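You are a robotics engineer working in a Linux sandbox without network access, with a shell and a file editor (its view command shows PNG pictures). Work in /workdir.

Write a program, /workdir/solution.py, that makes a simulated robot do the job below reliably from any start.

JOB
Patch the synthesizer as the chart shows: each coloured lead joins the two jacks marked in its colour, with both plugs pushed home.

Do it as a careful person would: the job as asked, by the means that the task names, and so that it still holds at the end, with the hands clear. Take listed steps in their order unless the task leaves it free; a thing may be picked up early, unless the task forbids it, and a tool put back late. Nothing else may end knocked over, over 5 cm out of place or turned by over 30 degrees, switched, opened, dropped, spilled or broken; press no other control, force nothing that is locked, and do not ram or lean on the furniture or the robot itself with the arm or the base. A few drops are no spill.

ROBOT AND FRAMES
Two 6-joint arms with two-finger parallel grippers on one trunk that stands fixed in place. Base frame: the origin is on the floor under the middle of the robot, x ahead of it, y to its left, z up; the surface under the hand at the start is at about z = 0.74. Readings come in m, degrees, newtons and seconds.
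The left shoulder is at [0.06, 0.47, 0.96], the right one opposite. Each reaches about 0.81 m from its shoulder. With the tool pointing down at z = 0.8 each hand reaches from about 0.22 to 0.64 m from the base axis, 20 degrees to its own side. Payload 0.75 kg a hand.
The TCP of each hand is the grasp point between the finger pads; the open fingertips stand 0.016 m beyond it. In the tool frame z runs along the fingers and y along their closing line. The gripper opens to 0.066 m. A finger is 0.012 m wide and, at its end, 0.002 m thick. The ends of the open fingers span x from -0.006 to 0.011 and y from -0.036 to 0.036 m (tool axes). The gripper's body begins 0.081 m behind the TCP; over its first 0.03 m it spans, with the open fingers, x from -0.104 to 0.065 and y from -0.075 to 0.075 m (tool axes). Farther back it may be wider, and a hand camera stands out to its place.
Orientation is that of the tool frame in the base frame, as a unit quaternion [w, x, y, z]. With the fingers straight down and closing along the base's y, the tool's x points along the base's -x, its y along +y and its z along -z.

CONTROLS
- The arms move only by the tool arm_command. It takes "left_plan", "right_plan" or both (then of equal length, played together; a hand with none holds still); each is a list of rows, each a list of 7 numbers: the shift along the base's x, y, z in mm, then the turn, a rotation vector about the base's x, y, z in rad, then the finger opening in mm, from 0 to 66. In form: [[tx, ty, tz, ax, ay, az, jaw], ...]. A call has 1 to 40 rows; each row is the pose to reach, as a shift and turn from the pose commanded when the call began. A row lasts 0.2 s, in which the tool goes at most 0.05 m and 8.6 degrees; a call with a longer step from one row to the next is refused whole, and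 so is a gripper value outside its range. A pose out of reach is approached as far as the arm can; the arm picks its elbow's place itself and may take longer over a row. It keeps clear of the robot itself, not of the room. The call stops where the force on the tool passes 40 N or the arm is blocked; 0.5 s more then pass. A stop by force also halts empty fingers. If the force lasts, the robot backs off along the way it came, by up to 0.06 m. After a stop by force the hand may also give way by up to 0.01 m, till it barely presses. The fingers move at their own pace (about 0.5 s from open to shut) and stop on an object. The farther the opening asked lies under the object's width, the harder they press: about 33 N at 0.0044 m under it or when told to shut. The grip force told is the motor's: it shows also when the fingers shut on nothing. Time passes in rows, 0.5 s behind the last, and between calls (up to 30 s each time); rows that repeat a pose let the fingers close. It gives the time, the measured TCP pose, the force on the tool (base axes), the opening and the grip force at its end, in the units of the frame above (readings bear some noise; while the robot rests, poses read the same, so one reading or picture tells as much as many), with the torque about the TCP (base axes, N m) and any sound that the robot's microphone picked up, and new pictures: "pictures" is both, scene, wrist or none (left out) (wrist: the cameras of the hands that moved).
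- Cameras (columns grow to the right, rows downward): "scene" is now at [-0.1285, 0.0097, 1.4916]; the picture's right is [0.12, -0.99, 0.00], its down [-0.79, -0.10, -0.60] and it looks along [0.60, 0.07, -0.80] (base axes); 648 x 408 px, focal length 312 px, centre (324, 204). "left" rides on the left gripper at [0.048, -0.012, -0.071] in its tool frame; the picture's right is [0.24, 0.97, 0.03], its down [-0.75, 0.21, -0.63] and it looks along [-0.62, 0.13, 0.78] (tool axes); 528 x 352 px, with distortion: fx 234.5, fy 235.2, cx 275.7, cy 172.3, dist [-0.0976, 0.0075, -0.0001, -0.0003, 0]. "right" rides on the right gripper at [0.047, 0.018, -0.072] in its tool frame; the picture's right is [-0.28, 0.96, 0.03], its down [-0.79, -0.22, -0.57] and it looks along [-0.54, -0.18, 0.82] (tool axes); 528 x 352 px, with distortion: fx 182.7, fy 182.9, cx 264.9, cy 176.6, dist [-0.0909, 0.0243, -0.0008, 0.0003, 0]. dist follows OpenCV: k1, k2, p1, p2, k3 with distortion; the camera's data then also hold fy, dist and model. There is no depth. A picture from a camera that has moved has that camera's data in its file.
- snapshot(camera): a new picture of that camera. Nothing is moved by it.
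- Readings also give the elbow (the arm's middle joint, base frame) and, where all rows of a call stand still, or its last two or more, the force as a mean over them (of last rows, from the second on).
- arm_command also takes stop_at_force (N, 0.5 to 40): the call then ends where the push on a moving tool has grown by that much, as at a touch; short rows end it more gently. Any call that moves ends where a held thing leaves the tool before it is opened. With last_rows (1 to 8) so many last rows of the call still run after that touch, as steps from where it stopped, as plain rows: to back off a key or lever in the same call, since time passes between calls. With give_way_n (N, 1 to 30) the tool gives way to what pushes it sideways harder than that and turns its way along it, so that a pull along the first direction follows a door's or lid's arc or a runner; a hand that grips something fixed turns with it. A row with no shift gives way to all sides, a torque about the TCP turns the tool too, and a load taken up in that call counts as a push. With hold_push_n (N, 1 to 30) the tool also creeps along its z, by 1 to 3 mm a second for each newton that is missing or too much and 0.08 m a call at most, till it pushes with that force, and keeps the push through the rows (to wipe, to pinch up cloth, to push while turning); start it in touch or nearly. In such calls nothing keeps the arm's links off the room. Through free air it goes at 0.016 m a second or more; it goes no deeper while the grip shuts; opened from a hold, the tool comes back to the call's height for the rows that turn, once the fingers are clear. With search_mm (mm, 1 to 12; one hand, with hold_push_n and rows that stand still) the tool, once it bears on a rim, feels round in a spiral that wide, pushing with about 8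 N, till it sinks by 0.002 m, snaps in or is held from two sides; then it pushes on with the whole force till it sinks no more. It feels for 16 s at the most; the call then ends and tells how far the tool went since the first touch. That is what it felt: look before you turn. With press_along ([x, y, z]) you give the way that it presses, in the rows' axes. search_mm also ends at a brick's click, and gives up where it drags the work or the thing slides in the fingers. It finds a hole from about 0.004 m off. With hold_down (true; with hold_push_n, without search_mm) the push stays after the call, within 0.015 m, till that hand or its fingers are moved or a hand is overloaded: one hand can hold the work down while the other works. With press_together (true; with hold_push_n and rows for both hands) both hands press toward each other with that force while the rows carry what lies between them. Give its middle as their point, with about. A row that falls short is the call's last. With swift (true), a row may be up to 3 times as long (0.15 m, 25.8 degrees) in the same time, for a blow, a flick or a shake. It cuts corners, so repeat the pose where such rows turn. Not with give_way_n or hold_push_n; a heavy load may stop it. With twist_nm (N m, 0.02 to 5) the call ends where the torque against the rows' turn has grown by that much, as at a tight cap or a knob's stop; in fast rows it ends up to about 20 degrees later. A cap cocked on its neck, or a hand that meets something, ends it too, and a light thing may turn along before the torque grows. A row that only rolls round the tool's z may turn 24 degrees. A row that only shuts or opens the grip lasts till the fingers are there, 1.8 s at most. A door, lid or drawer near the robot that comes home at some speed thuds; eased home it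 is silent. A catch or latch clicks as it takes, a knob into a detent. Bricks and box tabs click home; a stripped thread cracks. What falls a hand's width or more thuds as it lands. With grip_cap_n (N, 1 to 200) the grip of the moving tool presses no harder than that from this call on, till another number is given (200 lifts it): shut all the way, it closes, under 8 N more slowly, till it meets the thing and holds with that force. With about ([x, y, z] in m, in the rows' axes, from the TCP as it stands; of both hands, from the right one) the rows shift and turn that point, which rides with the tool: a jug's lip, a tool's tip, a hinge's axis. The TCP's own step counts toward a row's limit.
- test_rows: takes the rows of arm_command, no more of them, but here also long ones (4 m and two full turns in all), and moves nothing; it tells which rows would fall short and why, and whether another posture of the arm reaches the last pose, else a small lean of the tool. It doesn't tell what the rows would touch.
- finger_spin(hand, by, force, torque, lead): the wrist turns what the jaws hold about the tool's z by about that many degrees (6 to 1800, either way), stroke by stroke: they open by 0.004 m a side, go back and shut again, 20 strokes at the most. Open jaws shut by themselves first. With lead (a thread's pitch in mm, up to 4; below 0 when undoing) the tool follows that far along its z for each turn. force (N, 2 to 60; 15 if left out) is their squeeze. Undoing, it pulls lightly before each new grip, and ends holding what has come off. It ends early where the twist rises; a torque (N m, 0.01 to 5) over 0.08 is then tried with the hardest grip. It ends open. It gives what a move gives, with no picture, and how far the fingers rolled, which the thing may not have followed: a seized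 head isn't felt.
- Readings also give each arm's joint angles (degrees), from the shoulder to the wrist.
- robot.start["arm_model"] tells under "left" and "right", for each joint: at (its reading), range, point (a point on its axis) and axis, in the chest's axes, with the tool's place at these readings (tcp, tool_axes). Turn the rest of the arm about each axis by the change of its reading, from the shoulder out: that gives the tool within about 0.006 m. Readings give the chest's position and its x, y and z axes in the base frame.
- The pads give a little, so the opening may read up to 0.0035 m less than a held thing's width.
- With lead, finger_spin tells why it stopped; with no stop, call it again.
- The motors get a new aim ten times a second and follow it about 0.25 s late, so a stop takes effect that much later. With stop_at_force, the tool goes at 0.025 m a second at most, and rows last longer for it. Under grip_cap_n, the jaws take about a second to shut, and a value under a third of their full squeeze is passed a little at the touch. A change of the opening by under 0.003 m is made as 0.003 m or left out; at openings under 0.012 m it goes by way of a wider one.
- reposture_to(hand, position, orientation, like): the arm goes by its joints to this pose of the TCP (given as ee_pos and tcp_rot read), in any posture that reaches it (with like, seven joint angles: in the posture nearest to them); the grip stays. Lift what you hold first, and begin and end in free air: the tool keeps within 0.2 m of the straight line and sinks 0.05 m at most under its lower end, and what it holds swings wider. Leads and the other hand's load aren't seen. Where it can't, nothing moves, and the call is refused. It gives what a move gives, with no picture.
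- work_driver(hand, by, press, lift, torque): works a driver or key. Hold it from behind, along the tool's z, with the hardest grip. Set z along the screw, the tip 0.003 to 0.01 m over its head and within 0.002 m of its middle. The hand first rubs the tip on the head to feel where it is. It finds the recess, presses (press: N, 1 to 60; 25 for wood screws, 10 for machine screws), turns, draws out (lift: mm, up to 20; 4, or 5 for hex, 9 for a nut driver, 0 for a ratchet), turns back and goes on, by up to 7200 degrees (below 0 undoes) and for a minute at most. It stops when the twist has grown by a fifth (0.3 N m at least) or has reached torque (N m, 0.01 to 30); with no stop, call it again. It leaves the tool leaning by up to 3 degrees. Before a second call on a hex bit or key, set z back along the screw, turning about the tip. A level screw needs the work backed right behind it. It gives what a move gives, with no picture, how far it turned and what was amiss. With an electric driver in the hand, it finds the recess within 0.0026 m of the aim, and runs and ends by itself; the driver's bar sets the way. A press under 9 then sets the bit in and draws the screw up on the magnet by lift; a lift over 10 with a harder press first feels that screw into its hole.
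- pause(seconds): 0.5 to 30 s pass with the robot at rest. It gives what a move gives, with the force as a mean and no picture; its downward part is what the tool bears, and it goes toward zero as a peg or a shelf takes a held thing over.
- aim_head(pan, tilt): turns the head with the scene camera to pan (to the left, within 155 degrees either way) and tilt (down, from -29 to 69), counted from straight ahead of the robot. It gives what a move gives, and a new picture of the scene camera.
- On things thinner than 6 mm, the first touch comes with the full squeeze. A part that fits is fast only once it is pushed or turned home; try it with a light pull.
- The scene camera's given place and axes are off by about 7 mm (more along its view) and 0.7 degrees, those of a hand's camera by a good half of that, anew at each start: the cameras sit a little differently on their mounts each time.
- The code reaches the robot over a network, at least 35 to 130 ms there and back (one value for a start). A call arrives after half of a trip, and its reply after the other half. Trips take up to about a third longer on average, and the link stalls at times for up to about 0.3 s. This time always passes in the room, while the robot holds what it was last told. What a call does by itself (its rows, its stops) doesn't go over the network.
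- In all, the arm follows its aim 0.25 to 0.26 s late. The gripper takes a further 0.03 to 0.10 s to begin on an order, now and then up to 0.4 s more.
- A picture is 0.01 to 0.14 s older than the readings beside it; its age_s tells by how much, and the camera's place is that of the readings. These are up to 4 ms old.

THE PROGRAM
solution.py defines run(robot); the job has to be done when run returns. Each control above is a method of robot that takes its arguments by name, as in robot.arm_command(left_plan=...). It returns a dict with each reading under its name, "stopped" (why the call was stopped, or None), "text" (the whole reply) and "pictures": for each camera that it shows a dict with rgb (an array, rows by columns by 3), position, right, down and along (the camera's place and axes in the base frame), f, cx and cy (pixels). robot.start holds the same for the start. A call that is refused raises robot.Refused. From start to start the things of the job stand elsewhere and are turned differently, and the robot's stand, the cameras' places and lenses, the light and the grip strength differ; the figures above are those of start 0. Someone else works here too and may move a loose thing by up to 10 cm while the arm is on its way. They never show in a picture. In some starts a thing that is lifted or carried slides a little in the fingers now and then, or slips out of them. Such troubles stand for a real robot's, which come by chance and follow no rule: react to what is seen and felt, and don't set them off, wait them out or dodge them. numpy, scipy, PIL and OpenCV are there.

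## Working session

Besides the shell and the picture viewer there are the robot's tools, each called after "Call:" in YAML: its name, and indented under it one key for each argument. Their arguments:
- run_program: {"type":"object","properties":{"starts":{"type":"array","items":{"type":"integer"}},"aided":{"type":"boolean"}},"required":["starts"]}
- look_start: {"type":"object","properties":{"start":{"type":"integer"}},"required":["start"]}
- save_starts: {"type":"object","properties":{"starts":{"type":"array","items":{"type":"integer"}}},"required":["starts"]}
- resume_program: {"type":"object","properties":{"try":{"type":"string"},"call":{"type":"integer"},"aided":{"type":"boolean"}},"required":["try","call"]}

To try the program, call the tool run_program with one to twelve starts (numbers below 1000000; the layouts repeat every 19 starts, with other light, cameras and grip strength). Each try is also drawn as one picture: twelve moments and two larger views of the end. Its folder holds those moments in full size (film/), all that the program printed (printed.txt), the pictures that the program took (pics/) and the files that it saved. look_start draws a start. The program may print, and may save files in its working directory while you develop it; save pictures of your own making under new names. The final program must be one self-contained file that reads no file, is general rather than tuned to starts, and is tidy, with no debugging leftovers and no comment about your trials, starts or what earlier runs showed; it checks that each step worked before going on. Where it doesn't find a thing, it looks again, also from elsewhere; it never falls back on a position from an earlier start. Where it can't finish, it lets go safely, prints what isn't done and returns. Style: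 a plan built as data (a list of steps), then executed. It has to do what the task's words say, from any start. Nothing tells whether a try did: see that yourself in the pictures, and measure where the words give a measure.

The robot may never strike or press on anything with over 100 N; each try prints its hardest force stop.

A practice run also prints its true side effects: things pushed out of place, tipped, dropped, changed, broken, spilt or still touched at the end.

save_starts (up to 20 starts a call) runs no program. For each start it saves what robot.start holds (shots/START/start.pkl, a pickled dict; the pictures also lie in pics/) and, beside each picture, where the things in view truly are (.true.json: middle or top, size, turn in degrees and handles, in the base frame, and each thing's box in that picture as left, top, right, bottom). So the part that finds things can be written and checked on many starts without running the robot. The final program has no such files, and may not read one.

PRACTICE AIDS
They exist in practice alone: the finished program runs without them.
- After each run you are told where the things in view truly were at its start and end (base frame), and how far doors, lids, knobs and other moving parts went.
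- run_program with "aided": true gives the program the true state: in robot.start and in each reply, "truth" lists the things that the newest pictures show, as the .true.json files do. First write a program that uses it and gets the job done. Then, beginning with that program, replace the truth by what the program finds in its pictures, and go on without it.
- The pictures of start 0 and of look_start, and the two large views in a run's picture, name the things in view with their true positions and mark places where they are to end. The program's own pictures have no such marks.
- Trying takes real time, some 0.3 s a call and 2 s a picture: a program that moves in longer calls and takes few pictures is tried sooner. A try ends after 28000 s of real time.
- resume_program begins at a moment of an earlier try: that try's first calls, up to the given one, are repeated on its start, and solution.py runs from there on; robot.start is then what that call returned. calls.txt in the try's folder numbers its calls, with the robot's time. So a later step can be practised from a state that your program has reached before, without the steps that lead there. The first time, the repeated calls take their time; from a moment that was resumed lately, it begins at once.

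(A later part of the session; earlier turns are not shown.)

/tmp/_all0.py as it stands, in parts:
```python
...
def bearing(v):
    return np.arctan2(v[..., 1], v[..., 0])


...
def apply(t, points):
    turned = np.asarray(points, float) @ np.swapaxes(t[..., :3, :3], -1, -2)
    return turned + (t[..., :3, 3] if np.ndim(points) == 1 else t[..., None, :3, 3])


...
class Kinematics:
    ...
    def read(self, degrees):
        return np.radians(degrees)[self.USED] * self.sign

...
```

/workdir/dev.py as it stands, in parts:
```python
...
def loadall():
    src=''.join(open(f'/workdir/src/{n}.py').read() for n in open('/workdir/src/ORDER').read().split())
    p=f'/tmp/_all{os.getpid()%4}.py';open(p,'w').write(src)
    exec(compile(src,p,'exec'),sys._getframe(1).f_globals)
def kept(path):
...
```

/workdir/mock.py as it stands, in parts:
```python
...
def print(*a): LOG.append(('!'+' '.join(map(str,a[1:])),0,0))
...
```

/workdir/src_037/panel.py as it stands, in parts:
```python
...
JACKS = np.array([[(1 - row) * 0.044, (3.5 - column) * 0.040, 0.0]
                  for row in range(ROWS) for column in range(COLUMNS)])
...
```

```bash
cd /workdir && cat src/panel.py; cat > t.py <<'E'
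from dev import *; loadall()
import re
for d in sorted(glob.glob('runs/038_start*')):
    ns=sorted(int(re.search(r'state_(\d+)',f)[1]) for f in glob.glob(d+'/state_*.bin'));last=None;out=[]
    for n in ns:
        p=kept(d[5:]+'/state_%d.bin'%n)[0].room.panel
        if last is None: p0=p
        elif np.abs(apply(p,JACKS)-apply(last,JACKS)).max()>.003: out.append('%d:(%.0f %.0f %.1f°)'%(n,*(p-p0)[:2,3]*1e3,np.degrees(bearing(p[:3,0])-bearing(p0[:3,0]))))
        last=p
    print(d[-2:],*out, '|',' '.join(re.findall(r'rings track_panel (\w+)',open(d+'/out.txt').read())))
E
python t.py; python vw.py 3 1 38_68:1212 38_74:1068 38_71:247
```

```text
# The synthesizer's own frame: origin amid the jacks on the panel's face, x toward the knobs, y to the left.
# Its measures are nominal; the size factor of this one is found with its place.
COLUMNS, ROWS = 8, 3
JACKS = np.array([[(1 - row) * 0.044, (3.5 - column) * 0.040, 0.0]
                  for row in range(ROWS) for column in range(COLUMNS)])
KNOBS = JACKS[:COLUMNS] + [0.042, 0.0, 0.0]
RING_INNER, RING_OUTER = 0.0036, 0.0082
CASE_FRONT, CASE_BACK, CASE_SIDE, CASE_HEIGHT = -0.070, 0.123, 0.178, 0.058
ROUGH_TABLE = 0.745


def grey(rgb):
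    return cv2.cvtColor(rgb, cv2.COLOR_RGB2GRAY).astype(np.float32)


def ring_shade(radius, soft):
    return (np.clip((radius - RING_INNER) / soft + 0.5, 0, 1) * np.clip((RING_OUTER - radius) / soft + 0.5, 0, 1))


def panel_shade(points):
    """How bright the synthesizer and the table round it look from above, at points of its frame."""
    x, y = points[..., 0], points[..., 1]
    out = np.where((x > CASE_FRONT - 0.035) & (x < CASE_BACK) & (np.abs(y) < CASE_SIDE), 0.0, 0.7)
    for jack in JACKS:
        out += 0.9 * ring_shade(np.hypot(x - jack[0], y - jack[1]), 0.002)
        out += 0.5 * ((np.abs(x - jack[0] - 0.016) < 0.004) & (np.abs(y - jack[1]) < 0.013))
    for knob in KNOBS:
        out += np.hypot((x - knob[0] - 0.01) / 1.5, y - knob[1]) < 0.009
    return out.astype(np.float32)


def find_panel(view, height=ROUGH_TABLE + CASE_HEIGHT, sizes=(0.92, 0.97, 1.02, 1.07, 1.12)):
    """Rough pose and size factor of the panel in a picture from the head, and how well it matched."""
    step = 0.003
    xs, ys = np.arange(0.15, 0.95, step), np.arange(-0.5, 0.6, step)
    top = sample(grey(view.rgb), view.project(sheet(xs, ys, height)))

    def detail(image):
        return cv2.GaussianBlur(image, (0, 0), 1.0) - 0.7 * cv2.GaussianBlur(image, (0, 0), 5.0)

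    top = detail(top)
    fine = np.arange(-0.32, 0.32, 0.0015)
    drawing = cv2.GaussianBlur(panel_shade(sheet(fine, fine)), (0, 0), 1.0)
    patch = sheet(np.arange(-40, 46) * step, np.arange(-68, 69) * step)

    def match(yaw, size):
        local = (patch @ about(Z, yaw) / size - fine[0]) / 0.0015
        score = cv2.matchTemplate(top, detail(sample(drawing, local[..., 1::-1])), cv2.TM_CCOEFF_NORMED)
        i, j = np.unravel_index(np.argmax(score), score.shape)
        return score[i, j], yaw, size, xs[i + 40], ys[j + 68]

    best = max(match(yaw, size) for yaw in np.radians(np.arange(-39, 40, 3)) for size in sizes)
    best = max(match(best[1] + a, best[2] + b) for a in (-0.018, 0, 0.018) for b in (-0.017, 0, 0.017))
    return pose(about(Z, best[1]), [best[3], best[4], height]), best[2], best[0]


def vertex(a, b, c):
    """Where between three evenly spaced values their peak lies, from -1 to 1."""
    return np.clip(0.5 * (a - c) / np.minimum(a - 2 * b + c, -1e-6), -1, 1)


def ring_candidates(view, panel, size, reach, least):
    """Pixels of the things that look like jack rings, were the panel where it is thought to be."""
    step = 0.001
    xs = np.arange(-0.056 - reach, 0.056 + reach, step)
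    ys = np.arange(-0.152 - reach, 0.152 + reach, step)
    points = apply(panel, sheet(xs, ys) * size)
    top = sample(view.rgb.min(axis=2).astype(np.float32), view.project(points), 30)
    near = np.arange(-11, 12) * step
    ring = ring_shade(np.linalg.norm(sheet(near, near), axis=-1), 0.002).astype(np.float32)
    ring -= ring.mean()
    ring /= np.linalg.norm(ring)
    spread = cv2.blur(top * top, ring.shape) - cv2.blur(top, ring.shape) ** 2
    score = cv2.filter2D(top, -1, ring) / np.sqrt((np.maximum(spread, 0) + 20) * ring.size)
    peaks = (score >= cv2.dilate(score, np.ones((9, 9)))) & (score > least)
    i, j = np.nonzero(peaks[1:-1, 1:-1])
    i, j = i + 1, j + 1
    di, dj = vertex(score[i - 1, j], score[i, j], score[i + 1, j]), vertex(score[i, j - 1], score[i, j], score[i, j + 1])
    found = apply(panel, np.column_stack([xs[i] + di * step, ys[j] + dj * step, 0 * di]) * size)
    return view.project(found), score[i, j]


def fit_camera(view, points, pixels, doubt, noise=0.5):
    """The camera pose that shows the points at the pixels, held to the view's own pose by `doubt` (rad, m)."""
    weight = np.repeat(1.0 / np.asarray(doubt), 3)
    seen = view.rays(pixels) @ view.place[:3, :3]
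    change, gain = np.zeros(6), view.f[0] / noise
    for _ in range(5):
        place = nudged(view.place, change)
        rays, arms = seen @ place[:3, :3].T, points - place[:3, 3]
        length = np.linalg.norm(arms, axis=1)
        arms = arms / length[:, None]
        by_turn = np.cross(np.eye(3)[None], rays[:, None]).transpose(0, 2, 1)
        by_shift = (np.eye(3) - arms[:, :, None] * arms[:, None, :]) / length[:, None, None]
        slope = np.concatenate([by_turn, by_shift], axis=2).reshape(-1, 6) * gain
        firmness = slope.T @ slope + np.diag(weight ** 2)
        change = change - np.linalg.solve(firmness, slope.T @ (rays - arms).ravel() * gain + weight ** 2 * change)
    return view.at(nudged(view.place, change)), float(np.sum((change * weight) ** 2)), np.linalg.inv(firmness)


def pair_rings(view, jacks, pixels, limit):
    """Which jack each ring is: (jack numbers, ring numbers) of those less than `limit` apart on the panel."""
    gaps = np.linalg.norm(jacks[:, None] - view.on_plane(pixels, jacks[0])[None], axis=2)
    which = np.nonzero(gaps.min(axis=1) < limit)[0]
    return which, gaps.argmin(axis=1)[which]


def sight_panel(view, panel, size, doubt):
    """Set a view right by the jack rings it shows: (view, jack numbers, their pixels), or None."""
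    jacks = apply(panel, JACKS * size)
    distance = np.linalg.norm(jacks - view.eye, axis=1)
    reach = min(0.07, 3 * np.hypot(doubt[1], doubt[0] * distance.mean()))
    pixels, scores = ring_candidates(view, panel, size, reach, 0.55)
    if not len(pixels):
        return None
    spots = view.on_plane(pixels, jacks[0])
    best = None
    for seed in np.argsort(-scores + np.linalg.norm(spots - view.eye, axis=1))[:5]:
        for jack in np.nonzero(np.linalg.norm(jacks - spots[seed], axis=1) < reach)[0]:
            which, rings = np.array([jack]), np.array([seed])
            for radius, limit in ((0.07, 0.012), (0.13, 0.008), (0.5, 0.005), (0.5, 0.0025)):
                trial, strain, _ = fit_camera(view, jacks[which], pixels[rings], doubt, 1.0)
                which, rings = pair_rings(trial, jacks, pixels, limit)
                near = np.linalg.norm(jacks[which] - jacks[jack], axis=1) < radius
                which, rings = which[near], rings[near]
            merit = 8 * np.sum(scores[rings] - 0.4) - 0.5 * strain
            if len(which) and (best is None or merit > best[0]):
                best = merit, trial
    if best is None:
        return None
    trial = best[1]
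    pixels, _ = ring_candidates(trial, panel, size, 0.005, 0.68)
    if not len(pixels):
        return None
    which, rings = pair_rings(trial, jacks, pixels, 0.004)
    while len(which):
        trial = fit_camera(view, jacks[which], pixels[rings], doubt)[0]
        misses = np.linalg.norm(trial.project(jacks[which]) - pixels[rings], axis=1)
        if misses.max() < 1.0:
            return trial, which, pixels[rings]
        which, rings = np.delete(which, misses.argmax()), np.delete(rings, misses.argmax())
    return None
57 1478:(-10 3 3.1°) | 23 20 17 14 13 11 8 7 5 5 5 5
58 724:(-67 -56 6.8°) 826:(-119 -106 10.2°) | 24 24 24 21 19 17 14 13 13
59 | 24 21 19 17 15 13 11 9 8 4 7 7 7
61 349:(-90 57 -31.5°) 359:(-98 79 -37.0°) | 24 20 8 13 19 18 16 14 14
64 | 24 20 19 17 15 11 11 10 7
66 | 24 21 18 17 14 13 11 8 6 6 4
68 | 24 20 18 16 13 12 10 8 6 8 8 8 5 4
70 | 24 21 20 18 16 14 12 9 8 7 6
71 | 24 21 2 2 2 2 1 2 2 1 2 1 1 1
72 963:(-43 -14 -9.0°) | 24 21 19 17 15 14 12 6 10 1
74 926:(-22 -17 9.8°) 1018:(-86 -53 22.1°) | 24 21 17 16 15 12 10 6 10 9 9 6 7
75 | 24 23 23
```

View /workdir/v/a.png

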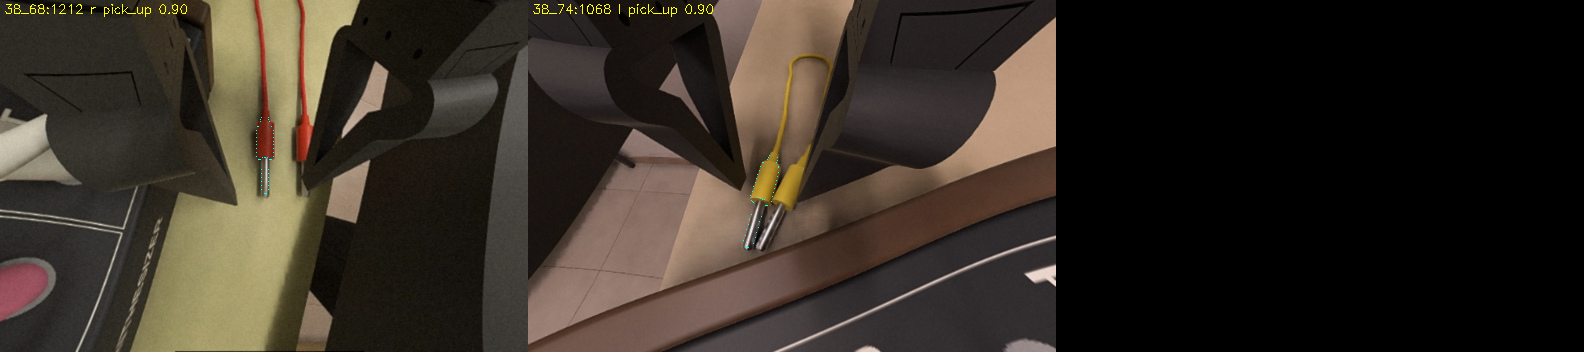

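```bash
cd /workdir && wc -l src/*.py && cat src/kin.py src/cam.py src/panel.py
```

```text
   187 src/arm.py
   113 src/calib.py
    61 src/cam.py
    72 src/chart.py
    57 src/colour.py
   277 src/hand.py
   197 src/kin.py
   144 src/panel.py
   236 src/pick.py
   124 src/plan.py
   213 src/plug.py
   271 src/room.py
   260 src/seat.py
  2212 total
"""Patch the synthesizer as its chart shows, with one hand that plugs in and one that hands it the plugs."""
from collections import Counter, namedtuple

import cv2
import numpy as np
from scipy.ndimage import maximum_filter
from scipy.optimize import linear_sum_assignment
from scipy.spatial.transform import Rotation

# ---------------------------------------------------------------------------------------------- geometry

UP = np.array([0.0, 0.0, 1.0])
LEVEL = np.array([1.0, 1.0, 0.0])
X, Y, Z = 0, 1, 2
DICE = np.random.default_rng(0)


class Trouble(Exception):
    """A step did not work."""


def length(v):
    return np.linalg.norm(v, axis=-1)


def unit(v):
    return np.asarray(v, float) / (length(v)[..., None] + 1e-12)


def dot(a, b):
    return np.sum(a * b, axis=-1)


def vector(x, y, z):
    return np.stack(np.broadcast_arrays(x, y, z), -1).astype(float)


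def heading(angle):
    return vector(np.cos(angle), np.sin(angle), 0)


def bearing(v):
    return np.arctan2(v[..., 1], v[..., 0])


def wrap(angle):
    return (angle + np.pi) % (2 * np.pi) - np.pi


def turn(spin):
    return Rotation.from_rotvec(spin).as_matrix()


def rotvec(matrix):
    return Rotation.from_matrix(matrix).as_rotvec()


def about(axis, angle):
    out, i, j = np.zeros(np.shape(angle) + (3, 3)), (axis + 1) % 3, (axis + 2) % 3
    out[..., axis, axis] = 1
    out[..., i, i] = out[..., j, j] = np.cos(angle)
    out[..., j, i], out[..., i, j] = np.sin(angle), -np.sin(angle)
    return out


def pose(rotation=np.eye(3), position=np.zeros(3)):
    out = np.zeros(np.broadcast_shapes(np.shape(rotation)[:-2], np.shape(position)[:-1]) + (4, 4))
    out[..., :3, :3], out[..., :3, 3], out[..., 3, 3] = rotation, position, 1
    return out


def inverse(t):
    return np.linalg.inv(t)


def apply(t, points):
    turned = np.asarray(points, float) @ np.swapaxes(t[..., :3, :3], -1, -2)
    return turned + (t[..., :3, 3] if np.ndim(points) == 1 else t[..., None, :3, 3])


def shifted(t, shift):
    return pose(t[..., :3, :3], t[..., :3, 3] + shift)


def nudged(t, change):
    """A pose turned about its own origin by change[:3] and shifted by change[3:6], in the base's axes."""
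    return pose(turn(change[..., :3]) @ t[:3, :3], t[:3, 3] + change[..., 3:6])


def frame(z, x):
    z = unit(z)
    x = unit(x - dot(x, z)[..., None] * z)
    return np.stack(np.broadcast_arrays(x, np.cross(z, x), z), -1)


def leaning(azimuth, tilt):
    """Tool axes with the fingers `tilt` off straight down toward `azimuth`, camera underneath."""
    return about(Z, azimuth) @ about(Y, np.pi - tilt)


def sheet(xs, ys, z=0.0):
    return vector(xs[:, None], ys[None, :], z)


def box_gap(points, low, high):
    """Distance from points to a box; negative inside it."""
    out = np.maximum(np.subtract(low, points), np.subtract(points, high))
    return length(np.maximum(out, 0)) + np.minimum(out.max(axis=-1), 0)


def excess(value, limit, scale):
    """A cost that is nothing up to `limit` and 1 at `scale` beyond it."""
    return (np.maximum(value - limit, 0) / scale) ** 2


def minimise(cost, centres, spread, count=600, rounds=8):
    """The values near one of the centres that cost least, and their cost; `cost` takes many rows at once."""
    centres, spread = np.atleast_2d(centres), np.asarray(spread, float)
    trials = np.vstack([centres, centres[np.arange(count) % len(centres)] + DICE.normal(size=(count, len(spread))) * spread])
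    for shrink in np.geomspace(0.6, 0.05, rounds):
        best = trials[np.argsort(cost(trials))[:10]]
        steps = DICE.normal(size=(150, len(spread))) * (DICE.random((150, len(spread))) < 0.6)
        trials = np.vstack([best, np.repeat(best, 15, axis=0) + steps * spread * shrink])
    costs = cost(trials)
    return trials[np.argmin(costs)], float(costs.min())


class Kinematics:
    """One arm as waist, shoulder, elbow and a z-y-z wrist; angles in radians, one set or many."""
    USED = [0, 1, 3, 4, 5, 6]

    def __init__(self, model, chest):
        point = apply(chest, np.array(model["point"])[self.USED])
        flip = np.sign(model["axis"][0][2])
        self.sign = np.array([flip, 1, 1, flip, 1, flip])
        self.range = np.sort(np.radians(model["range"])[self.USED] * self.sign[:, None])
        q = self.read(model["at"])
        self.shoulder = point[1]
        self.upper = (about(Z, q[0]) @ about(Y, q[1])).T @ (point[2] - point[1]) * [1, 0, 1]
        self.fore = length(point[4] - point[2])
        self.hand = length(apply(chest, model["tcp"]) - point[4])

    def read(self, degrees):
        return np.radians(degrees)[self.USED] * self.sign

    def chain(self, q):
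        r = about(Z, q[..., 0]) @ about(Y, q[..., 1])
        elbow = self.shoulder + r @ self.upper
        r = r @ about(Y, q[..., 2])
        wrist = elbow + r[..., 2] * self.fore
        r = r @ about(Z, q[..., 3]) @ about(Y, q[..., 4]) @ about(Z, q[..., 5])
        return elbow, wrist, pose(r, wrist + r[..., 2] * self.hand)

    def forward(self, q):
        return self.chain(q)[2]

    def solve(self, tool):
        """Joint angles, elbow up, for tool poses; beyond the arm's reach the elbow's angle leaves its range."""
        d = tool[..., :3, 3] - tool[..., :3, 2] * self.hand - self.shoulder
        a, b = length(self.upper), self.fore
        c = np.clip(length(d), abs(a - b) + 1e-3, a + b - 1e-6)
        crook = np.arctan2(self.upper[0], self.upper[2])
        lift = np.arctan2(length(d[..., :2]), d[..., 2]) - np.arccos((a * a + c * c - b * b) / (2 * a * c)) - crook
        elbow = np.pi - np.arccos((a * a + b * b - c * c) / (2 * a * b)) + crook - 3 * (length(d) - c)
        r = about(Y, -lift - elbow) @ about(Z, -bearing(d)) @ tool[..., :3, :3]
        return np.stack([bearing(d), lift, elbow, bearing(r[..., 2]), np.arccos(np.clip(r[..., 2, 2], -1, 1)),
                         np.arctan2(r[..., 2, 1], -r[..., 2, 0])], -1)

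    def leeway(self, q):
        """How far each joint is from its ends, a stretched elbow and a straight wrist; negative if too near."""
        low = np.maximum(self.range[:, 0] + 0.15, [-9, -9, 0.5, -9, 0.22, -9])
        return np.minimum(q - low, self.range[:, 1] - 0.15 - q)

    def strain(self, q):
        """The cost of joints near their ends, and of a wrist so wound up that it would wrap a cable round the fingers."""
        leeway, winding = self.leeway(q), np.abs(q[..., 3] + q[..., 5])
        return np.sum(excess(-leeway, -0.3, 0.25) + excess(-leeway, -0.08, 0.015), axis=-1) + excess(winding, 2.8, 0.2)

    def axes(self, q):
        elbow, wrist, tool = self.chain(q)
        waist = about(Z, q[0])
        forearm = waist @ about(Y, q[1] + q[2]) @ about(Z, q[3])
        return (np.array([UP, waist[:, 1], waist[:, 1], forearm[:, 2], forearm[:, 1], tool[:3, 2]]),
                np.array([self.shoulder, self.shoulder, elbow, wrist, wrist, wrist]))

    def torques(self, q, point, force):
        axes, pivots = self.axes(q)
        return dot(axes, np.cross(point - pivots, force))

    def weight(self, q):
        """Rough torques (N m) of the arm's own weight."""
        elbow, wrist, tool = self.chain(q)
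        out = np.zeros(6)
        for newtons, point, joints in ((7.8, 0.3 * self.shoulder + 0.7 * elbow, 2), (7.2, 0.37 * elbow + 0.63 * wrist, 3),
                                       (6.5, apply(tool, [-0.01, 0, -0.1]), 6)):
            out[:joints] += self.torques(q, point, -UP * newtons)[:joints]
        return out


class View:
    """A picture with its lens and its camera's pose."""

    def __init__(self, picture, place=None):
        self.picture, self.rgb = picture, picture["rgb"]
        self.f = np.array([picture["f"], picture.get("fy", picture["f"])], float)
        self.centre = np.array([picture["cx"], picture["cy"]], float) - 0.5
        self.dist = np.array(picture.get("dist", np.zeros(5)), float)
        self.told = pose(frame(picture["along"], np.array(picture["right"])), picture["position"])
        self.place = self.told if place is None else place

    def at(self, place):
        return View(self.picture, place)

    @property
    def eye(self):
        return self.place[:3, 3]

    def bend(self, x, y):
        k1, k2, p1, p2, k3 = self.dist
        r2 = np.minimum(x * x + y * y, 3.0)
        gain = 1 + r2 * (k1 + r2 * (k2 + r2 * k3))
        return gain, 2 * p1 * x * y + p2 * (r2 + 2 * x * x), p1 * (r2 + 2 * y * y) + 2 * p2 * x * y

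    def depth(self, points):
        return (np.asarray(points) - self.eye) @ self.place[:3, 2]

    def project(self, points):
        p = (np.asarray(points, float) - self.eye) @ self.place[:3, :3]
        z = np.maximum(p[..., 2], 1e-4)
        x, y = np.clip(p[..., 0] / z, -20, 20), np.clip(p[..., 1] / z, -20, 20)
        gain, dx, dy = self.bend(x, y)
        return np.stack([x * gain + dx, y * gain + dy], -1) * self.f + self.centre

    def rays(self, pixels):
        n = (np.asarray(pixels, float) - self.centre) / self.f
        x, y = n[..., 0], n[..., 1]
        for _ in range(12):
            gain, dx, dy = self.bend(x, y)
            x, y = (n[..., 0] - dx) / gain, (n[..., 1] - dy) / gain
        return unit(np.stack([x, y, np.ones_like(x)], -1)) @ self.place[:3, :3].T

    def on_plane(self, pixels, point, normal=UP):
        rays = self.rays(pixels)
        return self.eye + rays * (np.dot(point - self.eye, normal) / (rays @ normal))[..., None]

    def inside(self, pixels, margin=2):
        h, w = self.rgb.shape[:2]
        return np.all((pixels > margin) & (pixels < np.array([w, h]) - 1 - margin), axis=-1)


def sample(image, pixels, outside=0):
    """Bilinear values of an image at an array of (column, row) places."""
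    flat = np.asarray(pixels, np.float32).reshape(-1, 2)
    padded = np.concatenate([flat, np.zeros((-len(flat) % 256, 2), np.float32)]).reshape(-1, 256, 2)
    if not len(flat):
        return np.zeros(pixels.shape[:-1] + image.shape[2:], image.dtype)
    values = cv2.remap(image, padded, None, cv2.INTER_LINEAR, borderValue=(outside,) * 4)
    return values.reshape((-1,) + image.shape[2:])[:len(flat)].reshape(pixels.shape[:-1] + image.shape[2:])


# The synthesizer's own frame: origin amid the jacks on the panel's face, x toward the knobs, y to the left.
# Its measures are nominal; the size factor of this one is found with its place.
COLUMNS, ROWS = 8, 3
JACKS = np.array([[(1 - row) * 0.044, (3.5 - column) * 0.040, 0.0]
                  for row in range(ROWS) for column in range(COLUMNS)])
KNOBS = JACKS[:COLUMNS] + [0.042, 0.0, 0.0]
RING_INNER, RING_OUTER = 0.0036, 0.0082
CASE_FRONT, CASE_BACK, CASE_SIDE, CASE_HEIGHT = -0.070, 0.123, 0.178, 0.058
ROUGH_TABLE = 0.745


def grey(rgb):
    return cv2.cvtColor(rgb, cv2.COLOR_RGB2GRAY).astype(np.float32)


def ring_shade(radius, soft):
    return (np.clip((radius - RING_INNER) / soft + 0.5, 0, 1) * np.clip((RING_OUTER - radius) / soft + 0.5, 0, 1))


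def panel_shade(points):
    """How bright the synthesizer and the table round it look from above, at points of its frame."""
    x, y = points[..., 0], points[..., 1]
    out = np.where((x > CASE_FRONT - 0.035) & (x < CASE_BACK) & (np.abs(y) < CASE_SIDE), 0.0, 0.7)
    for jack in JACKS:
        out += 0.9 * ring_shade(np.hypot(x - jack[0], y - jack[1]), 0.002)
        out += 0.5 * ((np.abs(x - jack[0] - 0.016) < 0.004) & (np.abs(y - jack[1]) < 0.013))
    for knob in KNOBS:
        out += np.hypot((x - knob[0] - 0.01) / 1.5, y - knob[1]) < 0.009
    return out.astype(np.float32)


def find_panel(view, height=ROUGH_TABLE + CASE_HEIGHT, sizes=(0.92, 0.97, 1.02, 1.07, 1.12)):
    """Rough pose and size factor of the panel in a picture from the head, and how well it matched."""
    step = 0.003
    xs, ys = np.arange(0.15, 0.95, step), np.arange(-0.5, 0.6, step)
    top = sample(grey(view.rgb), view.project(sheet(xs, ys, height)))

    def detail(image):
        return cv2.GaussianBlur(image, (0, 0), 1.0) - 0.7 * cv2.GaussianBlur(image, (0, 0), 5.0)

    top = detail(top)
    fine = np.arange(-0.32, 0.32, 0.0015)
    drawing = cv2.GaussianBlur(panel_shade(sheet(fine, fine)), (0, 0), 1.0)
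    patch = sheet(np.arange(-40, 46) * step, np.arange(-68, 69) * step)

    def match(yaw, size):
        local = (patch @ about(Z, yaw) / size - fine[0]) / 0.0015
        score = cv2.matchTemplate(top, detail(sample(drawing, local[..., 1::-1])), cv2.TM_CCOEFF_NORMED)
        i, j = np.unravel_index(np.argmax(score), score.shape)
        return score[i, j], yaw, size, xs[i + 40], ys[j + 68]

    best = max(match(yaw, size) for yaw in np.radians(np.arange(-39, 40, 3)) for size in sizes)
    best = max(match(best[1] + a, best[2] + b) for a in (-0.018, 0, 0.018) for b in (-0.017, 0, 0.017))
    return pose(about(Z, best[1]), [best[3], best[4], height]), best[2], best[0]


def vertex(a, b, c):
    """Where between three evenly spaced values their peak lies, from -1 to 1."""
    return np.clip(0.5 * (a - c) / np.minimum(a - 2 * b + c, -1e-6), -1, 1)


def ring_candidates(view, panel, size, reach, least):
    """Pixels of the things that look like jack rings, were the panel where it is thought to be."""
    step = 0.001
    xs = np.arange(-0.056 - reach, 0.056 + reach, step)
    ys = np.arange(-0.152 - reach, 0.152 + reach, step)
    points = apply(panel, sheet(xs, ys) * size)
    top = sample(view.rgb.min(axis=2).astype(np.float32), view.project(points), 30)
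    near = np.arange(-11, 12) * step
    ring = ring_shade(np.linalg.norm(sheet(near, near), axis=-1), 0.002).astype(np.float32)
    ring -= ring.mean()
    ring /= np.linalg.norm(ring)
    spread = cv2.blur(top * top, ring.shape) - cv2.blur(top, ring.shape) ** 2
    score = cv2.filter2D(top, -1, ring) / np.sqrt((np.maximum(spread, 0) + 20) * ring.size)
    peaks = (score >= cv2.dilate(score, np.ones((9, 9)))) & (score > least)
    i, j = np.nonzero(peaks[1:-1, 1:-1])
    i, j = i + 1, j + 1
    di, dj = vertex(score[i - 1, j], score[i, j], score[i + 1, j]), vertex(score[i, j - 1], score[i, j], score[i, j + 1])
    found = apply(panel, np.column_stack([xs[i] + di * step, ys[j] + dj * step, 0 * di]) * size)
    return view.project(found), score[i, j]


def fit_camera(view, points, pixels, doubt, noise=0.5):
    """The camera pose that shows the points at the pixels, held to the view's own pose by `doubt` (rad, m)."""
    weight = np.repeat(1.0 / np.asarray(doubt), 3)
    seen = view.rays(pixels) @ view.place[:3, :3]
    change, gain = np.zeros(6), view.f[0] / noise
    for _ in range(5):
        place = nudged(view.place, change)
        rays, arms = seen @ place[:3, :3].T, points - place[:3, 3]
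        length = np.linalg.norm(arms, axis=1)
        arms = arms / length[:, None]
        by_turn = np.cross(np.eye(3)[None], rays[:, None]).transpose(0, 2, 1)
        by_shift = (np.eye(3) - arms[:, :, None] * arms[:, None, :]) / length[:, None, None]
        slope = np.concatenate([by_turn, by_shift], axis=2).reshape(-1, 6) * gain
        firmness = slope.T @ slope + np.diag(weight ** 2)
        change = change - np.linalg.solve(firmness, slope.T @ (rays - arms).ravel() * gain + weight ** 2 * change)
    return view.at(nudged(view.place, change)), float(np.sum((change * weight) ** 2)), np.linalg.inv(firmness)


def pair_rings(view, jacks, pixels, limit):
    """Which jack each ring is: (jack numbers, ring numbers) of those less than `limit` apart on the panel."""
    gaps = np.linalg.norm(jacks[:, None] - view.on_plane(pixels, jacks[0])[None], axis=2)
    which = np.nonzero(gaps.min(axis=1) < limit)[0]
    return which, gaps.argmin(axis=1)[which]


def sight_panel(view, panel, size, doubt):
    """Set a view right by the jack rings it shows: (view, jack numbers, their pixels), or None."""
    jacks = apply(panel, JACKS * size)
    distance = np.linalg.norm(jacks - view.eye, axis=1)
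    reach = min(0.07, 3 * np.hypot(doubt[1], doubt[0] * distance.mean()))
    pixels, scores = ring_candidates(view, panel, size, reach, 0.55)
    if not len(pixels):
        return None
    spots = view.on_plane(pixels, jacks[0])
    best = None
    for seed in np.argsort(-scores + np.linalg.norm(spots - view.eye, axis=1))[:5]:
        for jack in np.nonzero(np.linalg.norm(jacks - spots[seed], axis=1) < reach)[0]:
            which, rings = np.array([jack]), np.array([seed])
            for radius, limit in ((0.07, 0.012), (0.13, 0.008), (0.5, 0.005), (0.5, 0.0025)):
                trial, strain, _ = fit_camera(view, jacks[which], pixels[rings], doubt, 1.0)
                which, rings = pair_rings(trial, jacks, pixels, limit)
                near = np.linalg.norm(jacks[which] - jacks[jack], axis=1) < radius
                which, rings = which[near], rings[near]
            merit = 8 * np.sum(scores[rings] - 0.4) - 0.5 * strain
            if len(which) and (best is None or merit > best[0]):
                best = merit, trial
    if best is None:
        return None
    trial = best[1]
    pixels, _ = ring_candidates(trial, panel, size, 0.005, 0.68)
    if not len(pixels):
        return None
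    which, rings = pair_rings(trial, jacks, pixels, 0.004)
    while len(which):
        trial = fit_camera(view, jacks[which], pixels[rings], doubt)[0]
        misses = np.linalg.norm(trial.project(jacks[which]) - pixels[rings], axis=1)
        if misses.max() < 1.0:
            return trial, which, pixels[rings]
        which, rings = np.delete(which, misses.argmax()), np.delete(rings, misses.argmax())
    return None
```

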